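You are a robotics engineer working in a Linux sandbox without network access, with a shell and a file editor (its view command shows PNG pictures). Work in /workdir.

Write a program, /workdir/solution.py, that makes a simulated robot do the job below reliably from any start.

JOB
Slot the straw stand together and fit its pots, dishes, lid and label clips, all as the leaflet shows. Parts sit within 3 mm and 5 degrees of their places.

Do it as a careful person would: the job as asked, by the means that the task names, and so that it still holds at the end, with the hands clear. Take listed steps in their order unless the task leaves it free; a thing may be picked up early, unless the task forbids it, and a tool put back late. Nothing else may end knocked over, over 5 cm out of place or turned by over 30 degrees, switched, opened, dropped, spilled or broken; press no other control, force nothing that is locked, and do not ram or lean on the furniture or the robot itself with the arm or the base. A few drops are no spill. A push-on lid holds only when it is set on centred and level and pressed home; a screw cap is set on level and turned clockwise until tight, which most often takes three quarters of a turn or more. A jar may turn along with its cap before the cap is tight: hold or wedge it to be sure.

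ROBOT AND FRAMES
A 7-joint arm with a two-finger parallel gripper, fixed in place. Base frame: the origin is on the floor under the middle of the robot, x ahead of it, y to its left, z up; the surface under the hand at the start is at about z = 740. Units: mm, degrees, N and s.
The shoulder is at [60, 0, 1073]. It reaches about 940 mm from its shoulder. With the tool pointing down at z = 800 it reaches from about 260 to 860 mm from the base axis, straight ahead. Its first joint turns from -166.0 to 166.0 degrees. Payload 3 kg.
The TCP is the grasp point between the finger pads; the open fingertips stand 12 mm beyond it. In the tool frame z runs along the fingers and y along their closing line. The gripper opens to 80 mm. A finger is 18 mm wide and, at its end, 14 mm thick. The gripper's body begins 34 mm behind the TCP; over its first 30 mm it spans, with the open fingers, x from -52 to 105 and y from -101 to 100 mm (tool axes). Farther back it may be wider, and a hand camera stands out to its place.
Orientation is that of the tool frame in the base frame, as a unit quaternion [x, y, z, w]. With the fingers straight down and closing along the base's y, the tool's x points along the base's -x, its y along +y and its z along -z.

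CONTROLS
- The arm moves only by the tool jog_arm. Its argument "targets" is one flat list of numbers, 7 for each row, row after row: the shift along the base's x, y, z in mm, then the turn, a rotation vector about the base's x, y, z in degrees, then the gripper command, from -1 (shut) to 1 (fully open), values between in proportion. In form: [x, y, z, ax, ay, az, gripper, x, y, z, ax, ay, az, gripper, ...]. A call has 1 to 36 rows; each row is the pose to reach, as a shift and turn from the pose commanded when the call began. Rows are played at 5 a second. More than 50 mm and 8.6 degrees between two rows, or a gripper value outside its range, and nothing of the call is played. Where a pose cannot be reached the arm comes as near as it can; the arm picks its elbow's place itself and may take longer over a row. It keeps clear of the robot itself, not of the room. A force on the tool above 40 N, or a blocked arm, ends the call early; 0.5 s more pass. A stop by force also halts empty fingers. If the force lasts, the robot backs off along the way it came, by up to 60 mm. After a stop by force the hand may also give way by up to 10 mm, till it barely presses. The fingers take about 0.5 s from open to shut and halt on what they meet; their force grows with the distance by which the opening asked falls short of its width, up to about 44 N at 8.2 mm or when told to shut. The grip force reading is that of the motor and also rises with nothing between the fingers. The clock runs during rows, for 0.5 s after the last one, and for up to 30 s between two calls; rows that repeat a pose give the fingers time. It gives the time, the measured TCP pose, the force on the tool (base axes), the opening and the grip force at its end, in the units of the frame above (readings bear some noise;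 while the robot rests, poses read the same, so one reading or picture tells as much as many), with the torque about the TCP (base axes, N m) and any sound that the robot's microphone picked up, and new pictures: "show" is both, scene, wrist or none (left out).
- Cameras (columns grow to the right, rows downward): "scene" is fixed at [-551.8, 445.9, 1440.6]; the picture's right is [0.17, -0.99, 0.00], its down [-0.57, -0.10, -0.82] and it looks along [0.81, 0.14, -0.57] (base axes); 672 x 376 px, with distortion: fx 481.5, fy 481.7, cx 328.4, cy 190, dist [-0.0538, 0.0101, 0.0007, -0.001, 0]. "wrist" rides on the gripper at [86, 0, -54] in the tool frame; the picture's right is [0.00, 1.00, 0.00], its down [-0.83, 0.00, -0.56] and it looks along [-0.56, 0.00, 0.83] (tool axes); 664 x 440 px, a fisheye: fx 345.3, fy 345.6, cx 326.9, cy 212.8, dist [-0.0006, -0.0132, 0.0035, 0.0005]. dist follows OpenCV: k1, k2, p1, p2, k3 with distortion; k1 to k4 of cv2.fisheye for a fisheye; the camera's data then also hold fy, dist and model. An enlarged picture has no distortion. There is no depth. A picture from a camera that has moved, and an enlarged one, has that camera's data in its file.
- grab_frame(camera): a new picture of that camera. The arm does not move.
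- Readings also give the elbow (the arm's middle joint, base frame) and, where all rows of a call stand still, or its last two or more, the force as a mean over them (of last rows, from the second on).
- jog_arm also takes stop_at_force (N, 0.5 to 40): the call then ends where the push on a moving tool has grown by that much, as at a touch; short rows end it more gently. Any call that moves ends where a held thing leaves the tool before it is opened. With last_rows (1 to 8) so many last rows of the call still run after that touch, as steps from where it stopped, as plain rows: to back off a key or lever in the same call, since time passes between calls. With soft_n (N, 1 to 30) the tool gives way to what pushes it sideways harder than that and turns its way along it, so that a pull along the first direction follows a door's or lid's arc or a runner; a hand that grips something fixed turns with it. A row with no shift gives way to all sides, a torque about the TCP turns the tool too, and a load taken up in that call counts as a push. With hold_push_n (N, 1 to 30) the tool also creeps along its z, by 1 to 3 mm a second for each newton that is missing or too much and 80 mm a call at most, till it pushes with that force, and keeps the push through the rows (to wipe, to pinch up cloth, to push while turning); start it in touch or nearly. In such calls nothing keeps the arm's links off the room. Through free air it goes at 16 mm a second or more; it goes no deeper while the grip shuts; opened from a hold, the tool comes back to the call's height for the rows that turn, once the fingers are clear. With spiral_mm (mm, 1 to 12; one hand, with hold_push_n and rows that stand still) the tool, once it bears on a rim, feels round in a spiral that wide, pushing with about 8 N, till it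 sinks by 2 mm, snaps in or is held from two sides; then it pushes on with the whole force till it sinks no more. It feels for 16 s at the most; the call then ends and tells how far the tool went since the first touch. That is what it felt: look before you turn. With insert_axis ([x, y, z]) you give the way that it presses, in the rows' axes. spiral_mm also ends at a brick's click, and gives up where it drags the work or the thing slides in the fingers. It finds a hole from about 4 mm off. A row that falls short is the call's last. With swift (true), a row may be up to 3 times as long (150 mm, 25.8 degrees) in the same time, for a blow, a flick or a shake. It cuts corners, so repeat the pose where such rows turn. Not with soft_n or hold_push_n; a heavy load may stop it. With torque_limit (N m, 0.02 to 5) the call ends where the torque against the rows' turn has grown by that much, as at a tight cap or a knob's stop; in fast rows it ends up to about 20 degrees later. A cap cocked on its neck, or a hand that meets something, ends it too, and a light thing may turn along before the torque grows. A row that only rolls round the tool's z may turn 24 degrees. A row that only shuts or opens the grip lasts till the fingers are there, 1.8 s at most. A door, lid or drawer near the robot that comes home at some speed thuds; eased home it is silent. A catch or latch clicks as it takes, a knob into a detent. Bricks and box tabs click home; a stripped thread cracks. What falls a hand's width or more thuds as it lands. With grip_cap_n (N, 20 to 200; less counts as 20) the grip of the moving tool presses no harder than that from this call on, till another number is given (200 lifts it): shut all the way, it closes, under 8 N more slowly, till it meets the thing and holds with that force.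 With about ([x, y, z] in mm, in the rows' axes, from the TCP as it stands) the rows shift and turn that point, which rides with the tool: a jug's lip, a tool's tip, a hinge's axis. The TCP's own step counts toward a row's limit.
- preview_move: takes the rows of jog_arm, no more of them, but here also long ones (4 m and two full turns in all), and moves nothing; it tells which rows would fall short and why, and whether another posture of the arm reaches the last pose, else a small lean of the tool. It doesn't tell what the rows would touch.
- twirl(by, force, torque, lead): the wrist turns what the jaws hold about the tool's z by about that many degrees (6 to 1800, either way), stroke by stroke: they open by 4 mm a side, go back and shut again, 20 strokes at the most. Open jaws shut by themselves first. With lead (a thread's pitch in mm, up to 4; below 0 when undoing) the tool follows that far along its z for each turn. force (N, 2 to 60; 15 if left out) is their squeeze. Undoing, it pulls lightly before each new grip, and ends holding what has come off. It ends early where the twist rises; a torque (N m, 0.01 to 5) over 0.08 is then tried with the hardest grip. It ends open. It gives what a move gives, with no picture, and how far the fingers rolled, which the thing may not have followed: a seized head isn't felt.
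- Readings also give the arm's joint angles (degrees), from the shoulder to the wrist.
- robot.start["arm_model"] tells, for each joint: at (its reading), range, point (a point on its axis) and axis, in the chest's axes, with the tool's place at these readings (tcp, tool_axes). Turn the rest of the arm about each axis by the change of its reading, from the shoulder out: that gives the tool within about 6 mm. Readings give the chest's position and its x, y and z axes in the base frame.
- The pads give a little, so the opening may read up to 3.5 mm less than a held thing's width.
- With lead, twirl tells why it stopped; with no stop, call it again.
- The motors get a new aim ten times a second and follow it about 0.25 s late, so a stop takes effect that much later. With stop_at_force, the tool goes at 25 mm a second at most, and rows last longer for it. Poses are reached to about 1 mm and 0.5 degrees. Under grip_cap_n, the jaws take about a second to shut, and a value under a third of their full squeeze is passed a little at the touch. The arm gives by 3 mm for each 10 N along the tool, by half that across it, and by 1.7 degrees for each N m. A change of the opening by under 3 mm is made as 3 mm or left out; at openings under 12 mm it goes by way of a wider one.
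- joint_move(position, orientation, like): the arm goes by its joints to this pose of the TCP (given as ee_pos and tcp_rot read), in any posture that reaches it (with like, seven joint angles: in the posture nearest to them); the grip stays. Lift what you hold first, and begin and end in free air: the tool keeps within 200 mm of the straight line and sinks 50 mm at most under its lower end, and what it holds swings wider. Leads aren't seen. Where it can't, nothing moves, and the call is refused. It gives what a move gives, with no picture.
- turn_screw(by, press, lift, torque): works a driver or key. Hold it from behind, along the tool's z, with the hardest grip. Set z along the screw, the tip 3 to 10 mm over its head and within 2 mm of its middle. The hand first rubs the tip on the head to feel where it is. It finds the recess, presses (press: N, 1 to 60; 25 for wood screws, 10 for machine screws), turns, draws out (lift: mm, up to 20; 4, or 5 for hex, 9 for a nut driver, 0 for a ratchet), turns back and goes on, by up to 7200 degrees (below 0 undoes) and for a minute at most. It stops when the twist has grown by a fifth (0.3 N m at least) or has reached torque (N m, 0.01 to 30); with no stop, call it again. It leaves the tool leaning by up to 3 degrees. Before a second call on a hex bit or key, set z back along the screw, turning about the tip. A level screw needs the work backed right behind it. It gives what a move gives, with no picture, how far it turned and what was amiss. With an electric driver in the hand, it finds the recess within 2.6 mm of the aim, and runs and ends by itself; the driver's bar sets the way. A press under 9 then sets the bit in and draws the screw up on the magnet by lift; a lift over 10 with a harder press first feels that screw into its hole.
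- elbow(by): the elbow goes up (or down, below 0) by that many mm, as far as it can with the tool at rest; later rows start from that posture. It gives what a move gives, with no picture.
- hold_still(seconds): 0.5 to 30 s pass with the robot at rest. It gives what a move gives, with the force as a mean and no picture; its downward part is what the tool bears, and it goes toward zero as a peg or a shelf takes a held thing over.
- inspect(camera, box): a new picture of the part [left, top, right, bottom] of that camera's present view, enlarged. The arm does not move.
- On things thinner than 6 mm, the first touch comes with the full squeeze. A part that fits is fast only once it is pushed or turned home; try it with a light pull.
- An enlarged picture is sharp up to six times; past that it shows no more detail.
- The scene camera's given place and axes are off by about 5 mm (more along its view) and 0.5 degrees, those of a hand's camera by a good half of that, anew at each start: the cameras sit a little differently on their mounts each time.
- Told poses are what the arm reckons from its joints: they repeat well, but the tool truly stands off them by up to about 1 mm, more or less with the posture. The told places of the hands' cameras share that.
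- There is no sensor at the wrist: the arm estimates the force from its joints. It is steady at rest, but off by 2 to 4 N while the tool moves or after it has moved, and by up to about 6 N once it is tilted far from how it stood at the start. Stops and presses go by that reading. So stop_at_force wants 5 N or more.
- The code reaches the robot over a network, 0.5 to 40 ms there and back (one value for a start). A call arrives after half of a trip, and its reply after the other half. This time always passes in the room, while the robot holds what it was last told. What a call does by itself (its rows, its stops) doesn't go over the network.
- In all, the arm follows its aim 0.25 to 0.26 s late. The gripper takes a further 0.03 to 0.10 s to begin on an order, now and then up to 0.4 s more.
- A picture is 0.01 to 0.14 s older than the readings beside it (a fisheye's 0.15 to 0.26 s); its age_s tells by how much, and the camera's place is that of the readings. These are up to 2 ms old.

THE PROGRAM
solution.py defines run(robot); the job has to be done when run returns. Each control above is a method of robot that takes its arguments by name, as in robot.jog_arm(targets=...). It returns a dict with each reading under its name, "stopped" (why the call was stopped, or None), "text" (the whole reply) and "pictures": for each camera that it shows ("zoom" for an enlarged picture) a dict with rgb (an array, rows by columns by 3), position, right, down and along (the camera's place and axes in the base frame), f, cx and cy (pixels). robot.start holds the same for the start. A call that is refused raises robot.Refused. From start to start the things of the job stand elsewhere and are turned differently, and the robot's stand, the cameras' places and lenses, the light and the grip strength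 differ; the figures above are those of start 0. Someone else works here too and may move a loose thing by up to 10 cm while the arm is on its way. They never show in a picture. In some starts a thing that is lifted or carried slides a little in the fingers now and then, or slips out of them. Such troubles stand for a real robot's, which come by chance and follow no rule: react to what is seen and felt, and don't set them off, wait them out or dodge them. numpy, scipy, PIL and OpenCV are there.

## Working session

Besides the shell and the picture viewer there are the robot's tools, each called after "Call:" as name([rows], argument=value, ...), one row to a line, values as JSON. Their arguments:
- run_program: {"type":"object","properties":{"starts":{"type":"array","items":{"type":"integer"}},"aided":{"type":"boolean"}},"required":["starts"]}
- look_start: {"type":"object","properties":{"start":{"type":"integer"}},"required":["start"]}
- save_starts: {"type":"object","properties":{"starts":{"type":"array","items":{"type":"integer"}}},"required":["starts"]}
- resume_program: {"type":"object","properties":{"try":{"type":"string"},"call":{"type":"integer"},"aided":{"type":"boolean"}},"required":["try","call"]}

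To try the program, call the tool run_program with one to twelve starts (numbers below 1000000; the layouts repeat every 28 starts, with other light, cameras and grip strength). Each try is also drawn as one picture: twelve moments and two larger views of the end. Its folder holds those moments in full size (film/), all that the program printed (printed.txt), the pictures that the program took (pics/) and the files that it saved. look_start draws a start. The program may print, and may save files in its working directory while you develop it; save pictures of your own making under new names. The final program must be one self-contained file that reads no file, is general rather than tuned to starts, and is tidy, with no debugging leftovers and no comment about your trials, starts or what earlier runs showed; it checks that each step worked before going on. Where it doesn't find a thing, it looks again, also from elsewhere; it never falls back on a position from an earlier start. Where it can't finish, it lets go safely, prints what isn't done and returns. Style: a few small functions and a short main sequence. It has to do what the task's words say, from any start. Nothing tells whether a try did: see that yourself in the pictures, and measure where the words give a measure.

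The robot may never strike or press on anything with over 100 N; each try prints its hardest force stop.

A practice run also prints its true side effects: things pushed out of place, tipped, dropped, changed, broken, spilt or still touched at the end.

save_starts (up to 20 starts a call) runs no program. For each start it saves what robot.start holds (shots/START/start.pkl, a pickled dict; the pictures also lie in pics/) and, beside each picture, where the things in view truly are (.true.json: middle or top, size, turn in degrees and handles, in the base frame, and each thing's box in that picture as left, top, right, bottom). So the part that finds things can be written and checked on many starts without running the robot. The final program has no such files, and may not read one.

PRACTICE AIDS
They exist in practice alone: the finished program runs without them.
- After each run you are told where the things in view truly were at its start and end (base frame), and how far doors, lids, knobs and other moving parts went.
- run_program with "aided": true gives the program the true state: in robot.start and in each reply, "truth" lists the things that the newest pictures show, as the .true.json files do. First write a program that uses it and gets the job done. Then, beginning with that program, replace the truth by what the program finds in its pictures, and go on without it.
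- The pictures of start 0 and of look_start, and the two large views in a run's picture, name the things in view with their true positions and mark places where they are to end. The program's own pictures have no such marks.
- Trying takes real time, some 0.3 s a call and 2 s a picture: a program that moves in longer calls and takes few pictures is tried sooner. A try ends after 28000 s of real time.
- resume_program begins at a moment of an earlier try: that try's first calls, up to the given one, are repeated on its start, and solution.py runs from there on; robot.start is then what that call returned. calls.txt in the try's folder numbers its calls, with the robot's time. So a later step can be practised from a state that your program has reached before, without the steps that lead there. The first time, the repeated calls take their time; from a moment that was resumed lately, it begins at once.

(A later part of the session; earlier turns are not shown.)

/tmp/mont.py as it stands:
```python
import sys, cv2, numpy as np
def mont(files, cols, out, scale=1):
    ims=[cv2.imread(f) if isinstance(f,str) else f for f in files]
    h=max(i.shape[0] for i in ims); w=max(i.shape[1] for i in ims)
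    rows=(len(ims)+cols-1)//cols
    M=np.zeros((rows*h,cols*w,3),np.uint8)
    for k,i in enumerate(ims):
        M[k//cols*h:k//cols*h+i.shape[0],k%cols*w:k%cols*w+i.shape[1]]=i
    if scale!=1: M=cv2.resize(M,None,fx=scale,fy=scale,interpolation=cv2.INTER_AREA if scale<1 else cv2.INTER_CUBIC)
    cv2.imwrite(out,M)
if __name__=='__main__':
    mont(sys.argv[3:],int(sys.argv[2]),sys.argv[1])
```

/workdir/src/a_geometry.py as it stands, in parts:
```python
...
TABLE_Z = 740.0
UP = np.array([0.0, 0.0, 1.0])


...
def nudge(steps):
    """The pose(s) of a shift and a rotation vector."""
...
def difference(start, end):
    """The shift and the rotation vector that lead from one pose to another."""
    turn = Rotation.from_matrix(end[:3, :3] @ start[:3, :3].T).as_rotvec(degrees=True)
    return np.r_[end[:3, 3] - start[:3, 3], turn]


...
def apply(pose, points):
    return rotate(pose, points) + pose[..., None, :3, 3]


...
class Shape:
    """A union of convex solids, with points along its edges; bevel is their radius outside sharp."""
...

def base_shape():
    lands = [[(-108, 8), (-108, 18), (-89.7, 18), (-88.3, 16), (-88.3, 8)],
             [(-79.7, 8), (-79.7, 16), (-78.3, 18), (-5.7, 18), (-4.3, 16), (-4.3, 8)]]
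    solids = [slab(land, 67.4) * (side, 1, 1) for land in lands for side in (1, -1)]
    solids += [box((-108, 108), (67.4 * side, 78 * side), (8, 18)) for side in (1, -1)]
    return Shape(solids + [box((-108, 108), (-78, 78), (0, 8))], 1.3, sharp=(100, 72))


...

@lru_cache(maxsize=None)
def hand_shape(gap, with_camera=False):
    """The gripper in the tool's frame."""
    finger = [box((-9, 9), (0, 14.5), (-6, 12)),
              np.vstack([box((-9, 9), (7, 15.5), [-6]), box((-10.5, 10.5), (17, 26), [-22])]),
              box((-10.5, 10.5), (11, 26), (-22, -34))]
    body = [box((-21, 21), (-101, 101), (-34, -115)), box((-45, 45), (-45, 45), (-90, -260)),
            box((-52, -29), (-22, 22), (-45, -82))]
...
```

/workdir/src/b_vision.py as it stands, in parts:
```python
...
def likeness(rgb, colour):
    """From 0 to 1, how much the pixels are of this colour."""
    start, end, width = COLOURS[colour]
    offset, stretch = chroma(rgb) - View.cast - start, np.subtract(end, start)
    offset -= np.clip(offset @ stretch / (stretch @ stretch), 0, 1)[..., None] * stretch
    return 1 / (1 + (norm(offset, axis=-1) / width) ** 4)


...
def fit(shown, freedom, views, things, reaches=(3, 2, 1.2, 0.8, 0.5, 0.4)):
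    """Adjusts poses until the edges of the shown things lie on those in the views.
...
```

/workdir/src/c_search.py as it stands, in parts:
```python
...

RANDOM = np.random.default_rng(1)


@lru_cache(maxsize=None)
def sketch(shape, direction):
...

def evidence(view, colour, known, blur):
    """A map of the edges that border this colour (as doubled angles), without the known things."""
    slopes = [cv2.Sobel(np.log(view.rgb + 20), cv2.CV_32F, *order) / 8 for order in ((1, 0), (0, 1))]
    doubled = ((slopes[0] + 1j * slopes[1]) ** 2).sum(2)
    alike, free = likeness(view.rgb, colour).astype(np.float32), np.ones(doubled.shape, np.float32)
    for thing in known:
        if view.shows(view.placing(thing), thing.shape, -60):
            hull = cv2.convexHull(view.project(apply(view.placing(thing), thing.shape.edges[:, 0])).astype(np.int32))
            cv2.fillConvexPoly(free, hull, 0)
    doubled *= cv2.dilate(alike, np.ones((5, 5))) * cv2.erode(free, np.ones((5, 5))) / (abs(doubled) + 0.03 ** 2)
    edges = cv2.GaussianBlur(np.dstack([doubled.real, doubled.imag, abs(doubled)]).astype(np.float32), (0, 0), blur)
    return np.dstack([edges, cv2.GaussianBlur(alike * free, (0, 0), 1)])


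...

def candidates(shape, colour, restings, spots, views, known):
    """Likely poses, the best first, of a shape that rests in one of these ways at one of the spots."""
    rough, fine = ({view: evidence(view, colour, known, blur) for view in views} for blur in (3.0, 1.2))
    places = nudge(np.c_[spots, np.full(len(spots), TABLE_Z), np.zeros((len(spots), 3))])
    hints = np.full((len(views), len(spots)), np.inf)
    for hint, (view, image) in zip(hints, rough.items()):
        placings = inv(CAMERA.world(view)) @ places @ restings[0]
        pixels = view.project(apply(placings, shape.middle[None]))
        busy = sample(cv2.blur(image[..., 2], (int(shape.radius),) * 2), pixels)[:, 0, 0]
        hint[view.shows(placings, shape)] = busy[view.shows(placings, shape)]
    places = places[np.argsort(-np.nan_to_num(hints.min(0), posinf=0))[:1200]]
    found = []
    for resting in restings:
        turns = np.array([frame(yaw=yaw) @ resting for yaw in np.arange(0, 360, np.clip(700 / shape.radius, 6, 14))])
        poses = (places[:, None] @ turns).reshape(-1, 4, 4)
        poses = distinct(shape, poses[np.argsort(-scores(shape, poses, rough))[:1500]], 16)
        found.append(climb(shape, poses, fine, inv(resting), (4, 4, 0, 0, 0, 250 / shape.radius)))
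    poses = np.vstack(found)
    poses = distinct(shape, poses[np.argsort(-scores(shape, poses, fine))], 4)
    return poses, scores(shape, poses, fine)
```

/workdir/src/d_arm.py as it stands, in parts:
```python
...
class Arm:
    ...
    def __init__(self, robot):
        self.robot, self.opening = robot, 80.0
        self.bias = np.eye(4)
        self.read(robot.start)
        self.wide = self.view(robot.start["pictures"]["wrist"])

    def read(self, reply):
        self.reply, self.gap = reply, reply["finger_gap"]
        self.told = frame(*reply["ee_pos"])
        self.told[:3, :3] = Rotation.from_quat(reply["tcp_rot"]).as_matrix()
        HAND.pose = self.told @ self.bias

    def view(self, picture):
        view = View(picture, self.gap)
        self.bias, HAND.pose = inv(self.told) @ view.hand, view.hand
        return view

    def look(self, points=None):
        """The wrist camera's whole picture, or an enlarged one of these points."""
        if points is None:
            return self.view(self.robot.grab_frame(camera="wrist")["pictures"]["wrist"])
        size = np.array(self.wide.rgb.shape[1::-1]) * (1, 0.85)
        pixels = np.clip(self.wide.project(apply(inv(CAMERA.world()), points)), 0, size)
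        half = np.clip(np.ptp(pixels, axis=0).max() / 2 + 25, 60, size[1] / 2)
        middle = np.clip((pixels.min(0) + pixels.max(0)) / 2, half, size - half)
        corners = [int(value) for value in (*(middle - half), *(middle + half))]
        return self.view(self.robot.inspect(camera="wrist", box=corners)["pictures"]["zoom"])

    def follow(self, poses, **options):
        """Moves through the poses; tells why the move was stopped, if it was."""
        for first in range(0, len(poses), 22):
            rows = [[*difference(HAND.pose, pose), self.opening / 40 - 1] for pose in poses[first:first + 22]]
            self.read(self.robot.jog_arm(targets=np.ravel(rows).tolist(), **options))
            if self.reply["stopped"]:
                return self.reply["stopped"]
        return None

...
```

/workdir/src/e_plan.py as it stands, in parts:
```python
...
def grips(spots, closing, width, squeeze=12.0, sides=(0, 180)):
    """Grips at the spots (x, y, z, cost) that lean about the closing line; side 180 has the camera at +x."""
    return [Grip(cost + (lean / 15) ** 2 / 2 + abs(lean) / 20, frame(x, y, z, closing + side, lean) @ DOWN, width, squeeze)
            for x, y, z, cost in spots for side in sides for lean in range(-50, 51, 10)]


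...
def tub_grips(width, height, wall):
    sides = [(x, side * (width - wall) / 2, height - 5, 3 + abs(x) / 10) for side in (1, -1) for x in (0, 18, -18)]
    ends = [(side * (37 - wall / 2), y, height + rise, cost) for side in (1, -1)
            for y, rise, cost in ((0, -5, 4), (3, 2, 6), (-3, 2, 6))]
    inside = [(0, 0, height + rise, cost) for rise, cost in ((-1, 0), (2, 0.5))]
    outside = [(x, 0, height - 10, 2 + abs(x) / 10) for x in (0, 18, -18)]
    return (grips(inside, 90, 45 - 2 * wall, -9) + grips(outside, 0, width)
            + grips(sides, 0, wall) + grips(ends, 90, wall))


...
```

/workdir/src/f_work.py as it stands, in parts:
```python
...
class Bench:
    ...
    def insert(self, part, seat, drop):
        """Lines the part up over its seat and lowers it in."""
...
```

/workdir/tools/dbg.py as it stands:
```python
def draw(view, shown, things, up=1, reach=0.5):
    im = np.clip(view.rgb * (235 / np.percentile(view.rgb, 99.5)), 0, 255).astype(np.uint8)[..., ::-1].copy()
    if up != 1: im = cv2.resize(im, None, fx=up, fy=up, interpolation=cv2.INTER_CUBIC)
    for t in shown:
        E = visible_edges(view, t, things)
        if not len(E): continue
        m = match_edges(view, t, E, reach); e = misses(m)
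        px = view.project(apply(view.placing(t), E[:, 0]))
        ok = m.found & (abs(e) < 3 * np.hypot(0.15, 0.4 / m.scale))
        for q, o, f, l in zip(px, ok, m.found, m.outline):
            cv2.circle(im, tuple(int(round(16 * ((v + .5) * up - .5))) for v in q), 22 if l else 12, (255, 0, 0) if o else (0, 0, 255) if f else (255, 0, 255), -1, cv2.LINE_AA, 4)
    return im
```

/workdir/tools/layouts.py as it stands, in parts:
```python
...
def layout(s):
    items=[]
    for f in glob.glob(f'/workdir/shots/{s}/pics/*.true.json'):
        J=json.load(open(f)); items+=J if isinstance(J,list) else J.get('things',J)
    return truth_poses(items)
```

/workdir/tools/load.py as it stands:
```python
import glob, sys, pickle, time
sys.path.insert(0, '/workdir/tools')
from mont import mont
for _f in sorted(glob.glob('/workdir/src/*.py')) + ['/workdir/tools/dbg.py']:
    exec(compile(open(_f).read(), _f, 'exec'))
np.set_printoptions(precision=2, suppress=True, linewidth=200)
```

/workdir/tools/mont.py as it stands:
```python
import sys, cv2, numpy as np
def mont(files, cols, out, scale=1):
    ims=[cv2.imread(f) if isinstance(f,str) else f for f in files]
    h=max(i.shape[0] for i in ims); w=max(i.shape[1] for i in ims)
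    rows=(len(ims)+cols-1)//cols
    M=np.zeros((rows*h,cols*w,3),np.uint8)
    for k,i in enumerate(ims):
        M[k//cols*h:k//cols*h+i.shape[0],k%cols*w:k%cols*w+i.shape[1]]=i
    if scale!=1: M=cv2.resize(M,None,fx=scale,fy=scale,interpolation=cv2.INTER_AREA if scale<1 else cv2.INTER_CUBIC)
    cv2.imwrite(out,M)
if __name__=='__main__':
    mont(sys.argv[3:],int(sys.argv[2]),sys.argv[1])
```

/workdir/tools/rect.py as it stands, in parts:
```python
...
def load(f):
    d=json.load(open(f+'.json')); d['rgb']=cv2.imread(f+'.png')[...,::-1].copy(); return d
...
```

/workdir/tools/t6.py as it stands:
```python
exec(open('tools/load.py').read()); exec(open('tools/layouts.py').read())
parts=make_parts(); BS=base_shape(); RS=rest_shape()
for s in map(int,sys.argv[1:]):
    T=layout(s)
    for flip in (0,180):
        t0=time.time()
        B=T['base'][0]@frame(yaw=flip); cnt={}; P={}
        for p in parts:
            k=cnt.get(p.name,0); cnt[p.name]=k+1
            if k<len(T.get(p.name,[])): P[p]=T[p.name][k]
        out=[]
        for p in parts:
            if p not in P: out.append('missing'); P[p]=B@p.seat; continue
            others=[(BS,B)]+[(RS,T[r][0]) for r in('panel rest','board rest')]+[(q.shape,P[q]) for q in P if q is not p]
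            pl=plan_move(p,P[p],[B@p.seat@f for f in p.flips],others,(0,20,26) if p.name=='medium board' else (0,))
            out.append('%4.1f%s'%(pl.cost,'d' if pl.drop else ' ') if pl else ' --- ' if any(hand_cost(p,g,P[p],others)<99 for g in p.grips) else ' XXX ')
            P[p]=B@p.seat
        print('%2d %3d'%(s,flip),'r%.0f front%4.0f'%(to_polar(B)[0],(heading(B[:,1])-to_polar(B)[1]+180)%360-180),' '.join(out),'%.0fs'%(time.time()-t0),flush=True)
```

```bash
cd /workdir && export OMP_NUM_THREADS=1 && (python3 tools/t6.py 0 1 2 3 4 5 6 7 8 9 > /tmp/a.txt & python3 tools/t6.py 10 11 12 13 14 15 16 17 18 19 > /tmp/b.txt; wait; cat /tmp/a.txt /tmp/b.txt)
```

```text
 0   0 r686 front-120  0.0   0.0   0.0   0.0   7.0d  2.8   0.3   0.3   4.5   4.5   2.6   0.9   0.0  1s
 0 180 r686 front  60  3.0   3.0   3.0   0.0   7.0d  2.8   0.3   0.3   ---   4.5   1.0   0.9   0.0  2s
 1   0 r654 front   5  0.0   0.0   4.7   0.0   7.0d  2.8   0.3   ---   ---   4.5   1.9   0.0   0.0  2s
 1 180 r654 front-175  0.0   2.2   0.5   0.0   7.0d  2.8   0.3   ---   4.5   4.5   ---   0.0   0.0  1s
 2   0 r523 front  -3  0.0   0.0   0.0   0.0   7.0d  2.8   0.3   0.3   4.5   4.5   1.0   0.0   0.7  1s
 2 180 r523 front 177  0.0   0.0   0.0   0.0   7.0d  2.8   0.3   0.3   4.5   4.5   1.0   0.0   0.7  1s
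 3   0 r676 front 102  0.0   0.0   0.0   0.0   7.0d  2.8   0.3   2.6   4.5   4.5   1.0   0.0   0.7  1s
 3 180 r676 front -78  0.0   0.0   0.0   0.0   7.0d  2.7   0.3   0.3   4.5   4.5   1.0   0.0   0.0  1s
 4   0 r656 front -46  0.0   0.0   0.0   2.4   6.9d  2.8   0.3   0.3   4.5   4.5   1.0   0.0   0.0  1s
 4 180 r656 front 134  0.0   0.0   0.0   2.4   6.9d  2.8   0.3   1.4   4.5   4.5   1.0   0.0   0.0  1s
 5   0 r569 front  -9  0.0   0.0   2.2   0.0   7.0d  2.8   0.3   0.3   4.5   4.5   1.0   0.0   0.0  1s
 5 180 r569 front 171  0.0   1.2   0.0   0.0   7.0d  2.8   0.3   0.3   4.5   4.5   1.0   0.0   0.0  1s
 6   0 r608 front-166  0.0   0.0   0.0   0.0   6.9d  2.8   0.3   0.3   ---   4.5   2.6   0.0   0.7  1s
 6 180 r608 front  14  3.0   0.0   3.0   0.0   8.6d  2.8   0.3   0.3   4.5   4.5   1.0   0.0   0.7  1s
 7   0 r639 front-164  0.0   0.0   0.0   0.0   6.9d  2.8   0.3   0.3   4.7   XXX   2.6   0.0   0.0  1s
 7 180 r639 front  16  3.0   0.0   3.0   0.0   6.9d  2.7   0.3   0.3   4.5   XXX   1.0   0.0   0.0  1s
 8   0 r666 front 115  0.0   0.0   0.0   0.0   7.0d  2.7   0.3   0.3   ---   4.5   1.0   0.0   0.0  1s
 8 180 r666 front -65  0.0   0.0   0.0   0.0   7.0d  2.8   0.3   0.3   4.5   4.5   1.0   0.0   0.0  1s
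 9   0 r783 front  12  3.7   0.3   3.7   ---   7.0d  2.8   1.4   1.4   4.5   4.5   1.0   ---   ---  1s
 9 180 r783 front-168  0.0   0.3   0.0   0.4   7.0d  ---   0.3   0.3   ---   ---   ---   0.0   0.2  2s
10   0 r672 front  12  3.0   0.0   3.0   0.0   7.0d  2.8   0.3   0.3   4.5   ---   ---   0.0   0.0  1s
10 180 r672 front-168  0.0   0.8   0.0   0.0   7.0d  2.7   0.3   0.3   4.5   4.5   ---   0.0   0.0  1s
11   0 r620 front  70  3.0   3.0   3.0   0.0   6.9d  2.8   0.3   0.3   4.5   4.5   1.0   0.0   0.0  1s
11 180 r620 front-110  0.0   0.0   ---   0.0   6.9d  2.7   0.3   0.3   4.5   4.5   2.6   0.0   0.0  1s
12   0 r623 front 126  0.0   0.0   0.0   0.0   7.0d  2.8   2.2   0.3   4.5   4.5   1.0   0.0   0.0  1s
12 180 r623 front -54  0.0   0.0   0.0   0.0   7.0d  2.8   0.3   0.3   4.5   4.5   1.0   0.0   0.0  1s
13   0 r655 front -90  0.0   0.0   0.0   0.0   7.0d  2.8   0.3   0.3   4.5   4.5   1.0   0.0   0.0  1s
13 180 r655 front  90  0.0   0.0   0.0   0.0   7.0d  2.8   0.3   0.3   4.5   4.5   1.0   0.0   0.0  1s
14   0 r694 front   8  0.0   0.0   3.0   0.0   7.0d  2.8   0.3   1.8   4.5   4.5   1.0   0.0   0.0  1s
14 180 r694 front-172  0.0   ---   0.0   0.0   7.0d  2.7   0.3   1.8   ---   6.4   2.6   0.0   0.0  2s
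15   0 r610 front -19  0.0   0.0   0.0   0.0   7.0d  2.8   1.4   2.6   ---   ---   1.0  10.1   0.0  1s
15 180 r610 front 161  0.0   0.0   0.0   0.0   7.0d  2.8   1.4   2.6   ---   ---   1.0   2.0   0.0  1s
16   0 r621 front  77  3.0   3.0   3.0   0.0   7.0d  2.8   0.3   0.3   4.5   4.5   1.0   0.0   0.0  1s
16 180 r621 front-103  0.0   0.0   0.0   0.0   7.0d  2.8   0.3   0.3   4.5   4.5   ---   0.0   0.0  1s
17   0 r687 front 130  0.0   0.0   0.0   0.0   7.0d  2.8   0.3   6.3   4.5   ---   1.0   0.0   0.7  1s
17 180 r687 front -50  0.0   0.0   0.0   0.0   7.0d  2.8   0.3   4.9   4.5   ---   1.0   0.0   0.7  1s
18   0 r630 front  26  3.0   3.0   3.0   0.0   7.0d  2.8   0.3   0.3   4.5   4.5   1.0   0.0   0.0  1s
18 180 r630 front-154  0.0   0.0   0.0   0.0   7.0d  2.8   0.3   0.3   4.5   4.5   2.6   0.0   0.0  1s
19   0 r612 front -16  0.0   0.0   0.0   0.0   7.0d  2.8   0.3   0.3   ---   4.5   1.0   5.2   0.3  1s
19 180 r612 front 164  0.0   0.0   0.0   0.0   7.0d  2.8   0.3   0.3   ---   4.5   1.0   5.2   0.3  1s
```

```bash
cd /workdir && ls shots/0/pics && python3 - <<'E'
import json,glob
J=json.load(open(glob.glob('shots/0/pics/*scene*.true.json')[0]))
J=J if isinstance(J,list) else J.get('things',J)
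for t in J: print(t)
E
```

```text
000_scene.json
000_scene.png
000_scene.true.json
000_wrist.json
000_wrist.png
000_wrist.true.json
{'name': 'stand base', 'centre': [457.0, 560.0, 749.0], 'size': [216.0, 156.0, 18.0], 'yaw': -155.0, 'tilt': 0, 'foot_top_z': [740.0, 758.0], 'box': [318, 158, 401, 217]}
{'name': 'cross panel', 'centre': [189.0, 699.0, 798.0], 'size': [8.0, 134.0, 100.0], 'yaw': -66.0, 'tilt': 0, 'foot_top_z': [748.0, 848.0], 'box': [268, 194, 285, 271]}
{'name': 'low slotted board', 'centre': [532.0, 290.0, 766.0], 'size': [204.0, 8.0, 36.0], 'yaw': -46.0, 'tilt': 0, 'foot_top_z': [748.0, 784.0], 'box': [434, 155, 493, 192]}
{'name': 'cross panel', 'centre': [211.0, 651.0, 798.0], 'size': [8.0, 134.0, 100.0], 'yaw': -66.0, 'tilt': 0, 'foot_top_z': [748.0, 848.0], 'box': [292, 191, 310, 266]}
{'name': 'medium slotted board', 'centre': [570.0, 326.0, 781.0], 'size': [204.0, 8.0, 66.0], 'yaw': -46.0, 'tilt': 0, 'foot_top_z': [748.0, 814.0], 'box': [420, 137, 481, 182]}
{'name': 'cross panel', 'centre': [232.0, 604.0, 798.0], 'size': [8.0, 134.0, 100.0], 'yaw': -66.0, 'tilt': 0, 'foot_top_z': [748.0, 848.0], 'box': [315, 187, 334, 261]}
{'name': 'tall slotted board', 'centre': [607.0, 362.0, 808.0], 'size': [204.0, 8.0, 120.0], 'yaw': -46.0, 'tilt': 0, 'foot_top_z': [748.0, 868.0], 'box': [407, 113, 469, 174]}
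{'name': 'green straw pot', 'centre': [180.0, 395.0, 790.0], 'size': [74.0, 52.0, 100.0], 'yaw': -9.0, 'tilt': 0, 'foot_top_z': [740.0, 840.0], 'box': [405, 221, 440, 283]}
{'name': 'sugar dish', 'centre': [361.0, 210.0, 763.0], 'size': [74.0, 36.0, 46.0], 'yaw': 155.0, 'tilt': 0, 'foot_top_z': [740.0, 786.0], 'box': [490, 199, 518, 235]}
{'name': 'green label clip', 'centre': [-18.0, 641.0, 757.0], 'size': [62.0, 15.0, 34.0], 'yaw': 144.0, 'tilt': 0, 'foot_top_z': [740.0, 774.0], 'box': [261, 307, 294, 343]}
{'name': 'yellow straw pot', 'centre': [108.0, 760.0, 790.0], 'size': [74.0, 52.0, 100.0], 'yaw': 125.0, 'tilt': 0, 'foot_top_z': [740.0, 840.0], 'box': [211, 226, 258, 287]}
{'name': 'sugar dish', 'centre': [270.0, 455.0, 763.0], 'size': [74.0, 36.0, 46.0], 'yaw': -32.0, 'tilt': 0, 'foot_top_z': [740.0, 786.0], 'box': [378, 213, 410, 249]}
{'name': 'yellow label clip', 'centre': [34.0, 680.0, 757.0], 'size': [62.0, 15.0, 34.0], 'yaw': -126.0, 'tilt': 0, 'foot_top_z': [740.0, 774.0], 'box': [252, 284, 279, 318]}
{'name': 'dish lid', 'centre': [299.0, 288.0, 754.0], 'size': [74.0, 36.0, 29.0], 'yaw': -68.0, 'tilt': 0, 'foot_top_z': [740.0, 769.0], 'box': [451, 226, 489, 245]}
{'name': 'board rest', 'centre': [570.0, 326.0, 751.0], 'size': [130.0, 150.0, 22.0], 'yaw': -46.0, 'tilt': 0, 'foot_top_z': [740.0, 762.0], 'box': [417, 161, 487, 193]}
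```

```bash
cd /workdir && ls -la pics | head -50; ls runs/002_start0/pics runs/003_start0/pics | head -60
```

```text
total 4776
drwxr-xr-x 2 agent agent    4096 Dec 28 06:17 .
drwxr-xr-x 9 agent agent    4096 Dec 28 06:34 ..
-rw-r--r-- 1 agent agent 2538767 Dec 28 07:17 m1.png
-rw-r--r-- 1 agent agent  118893 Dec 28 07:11 m2.png
-rw-r--r-- 1 agent agent 2216886 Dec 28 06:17 m3.png
runs/002_start0/pics:
000_scene.json
000_scene.png
000_wrist.json
000_wrist.png
001_zoom.json
001_zoom.png
002_zoom.json
002_zoom.png
003_zoom.json
003_zoom.png
004_zoom.json
004_zoom.png
005_zoom.json
005_zoom.png
006_zoom.json
006_zoom.png
007_zoom.json
007_zoom.png

runs/003_start0/pics:
000_scene.json
000_scene.png
000_wrist.json
000_wrist.png
001_zoom.json
001_zoom.png
002_zoom.json
002_zoom.png
003_zoom.json
003_zoom.png
004_zoom.json
004_zoom.png
005_zoom.json
005_zoom.png
006_zoom.json
006_zoom.png
007_zoom.json
007_zoom.png
008_zoom.json
008_zoom.png
009_zoom.json
009_zoom.png
010_scene.json
010_scene.png
010_wrist.json
010_wrist.png
011_scene.json
011_scene.png
011_wrist.json
011_wrist.png
```

```bash
cd /workdir && python3 tools/mont.py pics/m1.png 3 runs/002_start0/pics/00[1-6]_zoom.png && python3 -c "
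import cv2; print(cv2.imread('pics/m1.png').shape)"
```

```text
(756, 2016, 3)
```

View /workdir/pics/m1.png

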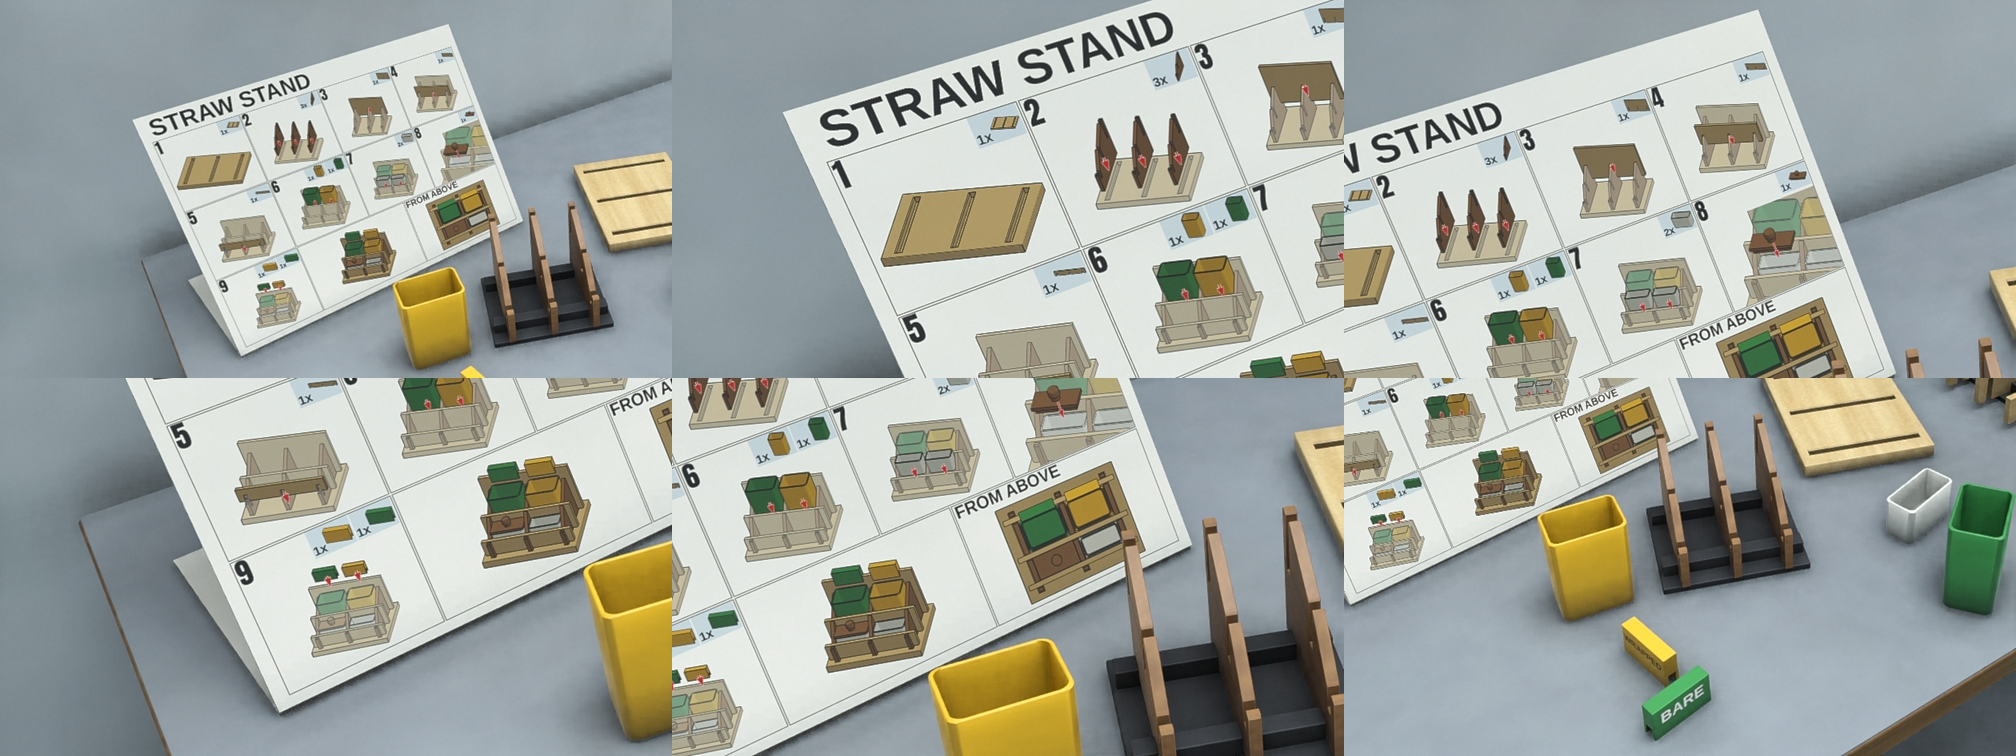

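```bash
cd /workdir && cat > /tmp/lf.py <<'E'
import cv2, numpy as np, sys
sys.path.insert(0,'tools'); from mont import mont
out=[]
for s in range(20):
    im=cv2.imread(f'shots/{s}/pics/000_scene.png'); g=im.min(2).astype(np.float32)
    # leaflet: bright and busy
    lap=abs(cv2.Laplacian(cv2.GaussianBlur(g,(0,0),.7),cv2.CV_32F))
    sc=cv2.blur((g>np.percentile(g,88))*np.minimum(lap,15),(70,60))
    y,x=np.unravel_index(sc.argmax(),sc.shape)
    x=int(np.clip(x,90,672-90)); y=int(np.clip(y,70,376-70))
    c=cv2.resize(im[y-70:y+70,x-90:x+90],None,fx=2.2,fy=2.2,interpolation=cv2.INTER_CUBIC)
    cv2.putText(c,str(s),(5,20),0,.7,(0,0,255),2); out.append(c)
mont(out,5,'pics/m1.png')
E
python3 /tmp/lf.py
```

```text
(no output)
```

View /workdir/pics/m1.png

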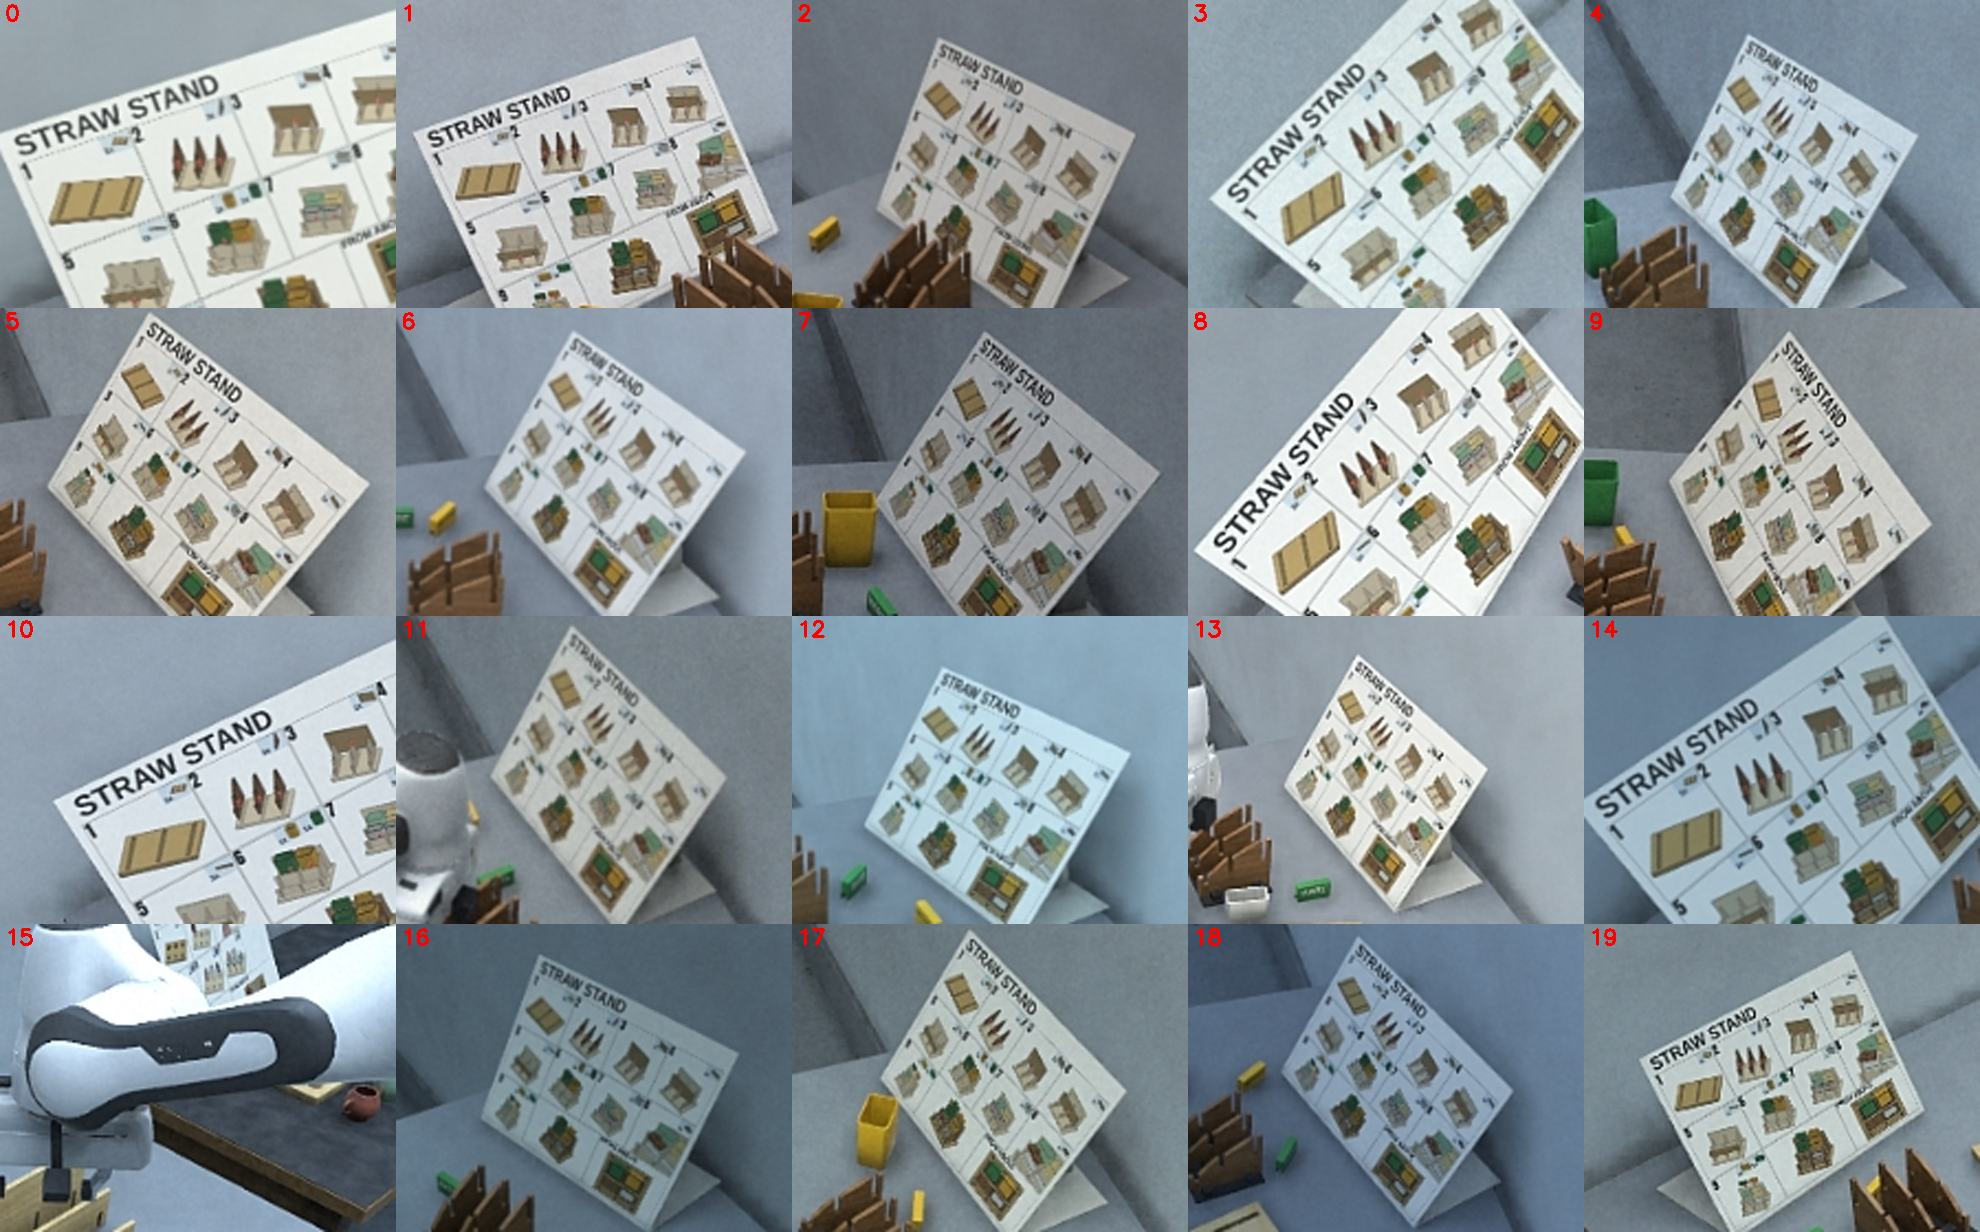

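```bash
cd /workdir && df -h . | tail -1 && cat > /tmp/c.py <<'E'
exec(open('tools/load.py').read()); exec(open('tools/layouts.py').read())
for s in range(20):
    S=pickle.load(open(f'shots/{s}/start.pkl','rb')); T=layout(s)
    R=T['board rest'][0]; Q=T['panel rest'][0]
    print(s,S['chest position'],S['arm_model']['joints'][1]['point'] if 'joints' in S['arm_model'] else '',T['base'][0][2,3],[ (inv(R)@T[n+' board'][0])[:2,3].round().tolist() for n in('low','medium','tall')],[difference(np.eye(4),inv(Q)@p)[[0,1,5]].round().tolist() for p in T['panel']], S['ee_pos'])
print(S.keys()); print(S['arm_model'])
E
python3 /tmp/c.py; cat runs/011_start3/pics/008_zoom.json
```

```text
/dev/vda        252G  1.8G   80G   3% /
0 [0.1, -0.1, 1073.0]  740.0 [[-1.0, -52.0], [-0.0, -0.0], [-0.0, 52.0]] [[-0.0, 52.0, -0.0], [0.0, -0.0, -0.0], [0.0, -52.0, -0.0]] [443.2, 310.9, 1062.7]
1 [-0.1, -0.1, 1072.9]  740.0 [[0.0, -52.0], [0.0, 0.0], [0.0, 52.0]] [[0.0, 52.0, -0.0], [-0.0, -0.0, -0.0], [0.0, -52.0, -0.0]] [393.7, 110.4, 1048.5]
2 [-0.1, 0.1, 1072.9]  740.0 [[0.0, -52.0], [-0.0, 0.0], [0.0, 52.0]] [[-0.0, 52.0, 0.0], [0.0, 0.0, 0.0], [-0.0, -52.0, 0.0]] [155.4, 389.4, 1027.9]
3 [0.0, 0.1, 1073.0]  740.0 [[-0.0, -51.0], [0.0, -0.0], [-0.0, 52.0]] [[-0.0, 52.0, 0.0], [-0.0, 0.0, 0.0], [0.0, -53.0, 0.0]] [469.0, 123.6, 1057.6]
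4 [-0.1, -0.0, 1073.1]  740.0 [[-0.0, -52.0], [-0.0, -0.0], [-0.0, 51.0]] [[0.0, 52.0, 0.0], [-0.0, -0.0, 0.0], [0.0, -52.0, 0.0]] [476.7, 89.8, 1074.4]
5 [-0.0, 0.2, 1072.9]  740.0 [[-0.0, -52.0], [0.0, 0.0], [0.0, 52.0]] [[-0.0, 52.0, -0.0], [0.0, 0.0, -0.0], [0.0, -52.0, -0.0]] [-40.0, 380.8, 993.5]
6 [-0.1, -0.1, 1072.9]  740.0 [[-1.0, -52.0], [0.0, 0.0], [1.0, 52.0]] [[-0.0, 52.0, 0.0], [0.0, 0.0, 0.0], [-0.0, -52.0, 0.0]] [354.1, 433.8, 1048.5]
7 [0.1, -0.0, 1072.9]  740.0 [[1.0, -53.0], [0.0, -0.0], [-1.0, 51.0]] [[1.0, 52.0, 0.0], [0.0, -0.0, 0.0], [0.0, -52.0, 0.0]] [430.5, 223.9, 1041.1]
8 [0.2, -0.0, 1073.0]  740.0 [[0.0, -52.0], [0.0, 0.0], [1.0, 52.0]] [[0.0, 52.0, 0.0], [0.0, 0.0, 0.0], [0.0, -52.0, 0.0]] [426.2, 260.3, 1066.7]
9 [0.1, -0.0, 1072.9]  740.0 [[0.0, -52.0], [-0.0, 0.0], [1.0, 52.0]] [[0.0, 52.0, -0.0], [-0.0, 0.0, -0.0], [0.0, -52.0, -0.0]] [400.9, 89.5, 1060.2]
10 [-0.1, 0.3, 1073.0]  740.0 [[-0.0, -52.0], [-0.0, 0.0], [-0.0, 53.0]] [[-0.0, 52.0, 0.0], [0.0, -0.0, 0.0], [-0.0, -52.0, 0.0]] [118.0, 425.7, 1001.0]
11 [-0.3, 0.0, 1073.0]  740.0 [[-0.0, -53.0], [0.0, 0.0], [-0.0, 52.0]] [[1.0, 52.0, -0.0], [0.0, 0.0, -0.0], [0.0, -52.0, -0.0]] [461.7, 251.2, 1006.1]
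12 [0.1, -0.0, 1072.9]  740.0 [[0.0, -52.0], [-0.0, -0.0], [-0.0, 52.0]] [[-1.0, 52.0, -0.0], [0.0, -0.0, -0.0], [0.0, -52.0, -0.0]] [321.4, 424.4, 1080.9]
13 [0.2, 0.1, 1073.2]  740.0 [[0.0, -52.0], [0.0, 0.0], [-0.0, 52.0]] [[0.0, 52.0, 0.0], [0.0, 0.0, 0.0], [0.0, -52.0, 0.0]] [459.1, 226.3, 1007.3]
14 [0.1, -0.2, 1072.8]  740.0 [[-0.0, -52.0], [-0.0, -0.0], [0.0, 52.0]] [[0.0, 52.0, -0.0], [0.0, 0.0, -0.0], [-0.0, -52.0, -0.0]] [220.6, 373.5, 1080.2]
15 [0.1, 0.1, 1073.0]  740.0 [[0.0, -52.0], [0.0, 0.0], [0.0, 52.0]] [[1.0, 51.0, -0.0], [0.0, 0.0, -0.0], [-0.0, -52.0, -0.0]] [402.8, 363.9, 1090.8]
16 [-0.1, 0.1, 1072.9]  740.0 [[0.0, -52.0], [-0.0, 0.0], [1.0, 52.0]] [[0.0, 52.0, 0.0], [0.0, 0.0, 0.0], [0.0, -52.0, 0.0]] [109.8, 523.4, 987.5]
17 [-0.0, -0.0, 1072.8]  740.0 [[1.0, -52.0], [0.0, 0.0], [0.0, 52.0]] [[-0.0, 52.0, -0.0], [0.0, 0.0, -0.0], [0.0, -52.0, -0.0]] [372.5, 311.1, 1082.5]
18 [-0.3, -0.2, 1072.8]  740.0 [[0.0, -52.0], [-0.0, -0.0], [-0.0, 52.0]] [[0.0, 53.0, 0.0], [0.0, 0.0, 0.0], [1.0, -52.0, 0.0]] [208.0, 465.8, 1069.7]
19 [0.2, -0.1, 1072.9]  740.0 [[0.0, -52.0], [0.0, 0.0], [-1.0, 52.0]] [[-0.0, 52.0, -0.0], [0.0, -0.0, -0.0], [0.0, -52.0, -0.0]] [424.6, 235.4, 1012.7]
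dict_keys(['stopped', 'text', 'time_s', 'ee_pos', 'tcp_rot', 'contact_force', 'moment', 'finger_gap', 'grip_force', 'joint angles', 'elbow', 'chest position', 'chest axes', 'pictures', 'arm_model'])
{'at': [32.55, -15.23, 0.31, 144.64, 0.07, 50.52, 32.7], 'range': [[-164.0, 164.0], [-99.0, 99.0], [-164.0, 164.0], [6.0, 174.0], [-164.0, 164.0], [-33.0, 179.0], [-209.0, 119.0]], 'point': [[60.0, 0.0, 0.0], [60.0, 0.0, 0.0], [-10.0, -44.7, 304.9], [56.9, -1.5, 326.6], [350.3, 187.7, 146.6], [350.3, 187.7, 146.6], [424.4, 235.4, 39.7]], 'axis': [[0.0, 0.0, 1.0], [-0.5381, 0.8429, 0.0], [-0.2215, -0.1414, 0.9649], [-0.5424, 0.8401, -0.0014], [0.6496, 0.4184, -0.6348], [-0.5418, 0.8405, -0.0005], [0.0014, 0.0003, -1.0]], 'slides': [False, False, False, False, False, False, False], 'tcp': [424.5, 235.4, -60.3], 'tool_axes': [[-1.0, -0.0018, -0.0014], [-0.0018, 1.0, 0.0003], [0.0014, 0.0003, -1.0]]}cat: runs/011_start3/pics/008_zoom.json: No such file or directory
```

```bash
cd /workdir && cp -r src /tmp/src_old && python3 - <<'E'
import re
p='src/c_search.py'; s=open(p).read()
s=s.replace('''RANDOM = np.random.default_rng(1)


''','')
s=s.replace('''def evidence(view, colour, known, blur):
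    """A map of the edges that border this colour (as doubled angles), without the known things."""''','''def evidence(view, colours, known, blur):
    """A map of the edges that border these colours (as doubled angles), without the known things."""''')
s=s.replace('''    alike, free = likeness(view.rgb, colour).astype(np.float32), np.ones(doubled.shape, np.float32)
''','''    alike = np.max([likeness(view.rgb, colour) for colour in colours], 0).astype(np.float32)
    free = np.ones_like(alike)
''')
s=s.replace('def candidates(shape, colour, restings','def candidates(shape, colours, restings').replace('evidence(view, colour, known, blur) for','evidence(view, colours, known, blur) for')
s=s.replace('''    places = places[np.argsort(-np.nan_to_num(hints.min(0), posinf=0))[:1200]]''','''    places = places[np.argsort(-np.nan_to_num(hints.min(0), posinf=0))[:1200]]''')
open(p,'w').write(s)
p='src/a_geometry.py'; s=open(p).read()
s=s.replace('''UP = np.array([0.0, 0.0, 1.0])
''','''RANDOM = np.random.default_rng(1)
''')
s=s.replace('''def base_shape():''','''@lru_cache(maxsize=None)
def merged(*shapes_and_poses):
    """One shape made of several, each given with its pose as a tuple."""
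    return Shape([apply(np.reshape(pose, (4, 4)), solid) for shape, pose in shapes_and_poses for solid in shape.solids])


def base_shape():''')
open(p,'w').write(s)
p='src/b_vision.py'; s=open(p).read()
s=s.rstrip('\n')+'''


def refit(thing, freedom, view, things, enough=0.75):
    """Fits one thing; where little of its outline is found, also from other poses round about."""
    (pivot, spread), start = freedom, thing.pose
    best = fit([thing], {thing: freedom}, [view], things), thing.pose
    for turn in range(10):
        if best[0] < enough:
            thing.pose = start @ pivot @ nudge(RANDOM.normal(size=6) * spread * turn / 2) @ inv(pivot)
            share = fit([thing], {thing: (pivot, 4 * np.array(spread))}, [view], things, (8, 6, 4, 3, 2, 1.2, 0.8, 0.5))
            if share > best[0] + 0.06:
                best = share, thing.pose
    share, thing.pose = best
    return share
'''
open(p,'w').write(s)
p='src/d_arm.py'; s=open(p).read()
s=s.replace('''        if points is None:
            return self.view(self.robot.grab''','''        if self.moved:
            self.moved = False
            self.read(self.robot.hold_still(seconds=0.5))
        if points is None:
            return self.view(self.robot.grab''')
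s=s.replace('''        self.robot, self.opening = robot, 80.0
''','''        self.robot, self.opening, self.moved = robot, 80.0, False
''')
s=s.replace('''        for first in range(0, len(poses), 22):
''','''        self.moved = True
        for first in range(0, len(poses), 22):
''')
open(p,'w').write(s)
p='src/e_plan.py'; s=open(p).read()
s=s.replace('''    return (grips(inside, 90, 45 - 2 * wall, -9) + grips(outside, 0, width)
''','''    lengthwise = [(0, y, height - 6, 8) for y in (0, 6, -6)]
    return (grips(inside, 90, 45 - 2 * wall, -9) + grips(outside, 0, width) + grips(lengthwise, 90, 74)
''')
open(p,'w').write(s)
E
grep -n "UP\b" src/*.py; python3 tools/t6.py 7 9 15 17
```

```text
 7   0 r639 front-164  0.0   0.0   0.0   0.0   6.9d  2.8   0.3   0.3   4.7   XXX   2.6   0.0   0.0  1s
 7 180 r639 front  16  3.0   0.0   3.0   0.0   6.9d  2.7   0.3   0.3   4.5   XXX   1.0   0.0   0.0  1s
 9   0 r783 front  12  3.7   0.3   3.7   ---   7.0d  2.8   1.4   1.4   4.5   4.5   1.0   ---   ---  1s
 9 180 r783 front-168  0.0   0.3   0.0   0.4   7.0d  ---   0.3   0.3   ---   ---   ---   0.0   0.2  2s
15   0 r610 front -19  0.0   0.0   0.0   0.0   7.0d  2.8   1.4   2.6   ---   ---   1.0  10.1   0.0  2s
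15 180 r610 front 161  0.0   0.0   0.0   0.0   7.0d  2.8   1.4   2.6   ---   ---   1.0   2.0   0.0  2s
17   0 r687 front 130  0.0   0.0   0.0   0.0   7.0d  2.8   0.3   6.3   4.5   ---   1.0   0.0   0.7  1s
17 180 r687 front -50  0.0   0.0   0.0   0.0   7.0d  2.8   0.3   4.9   4.5   ---   1.0   0.0   0.7  1s
```

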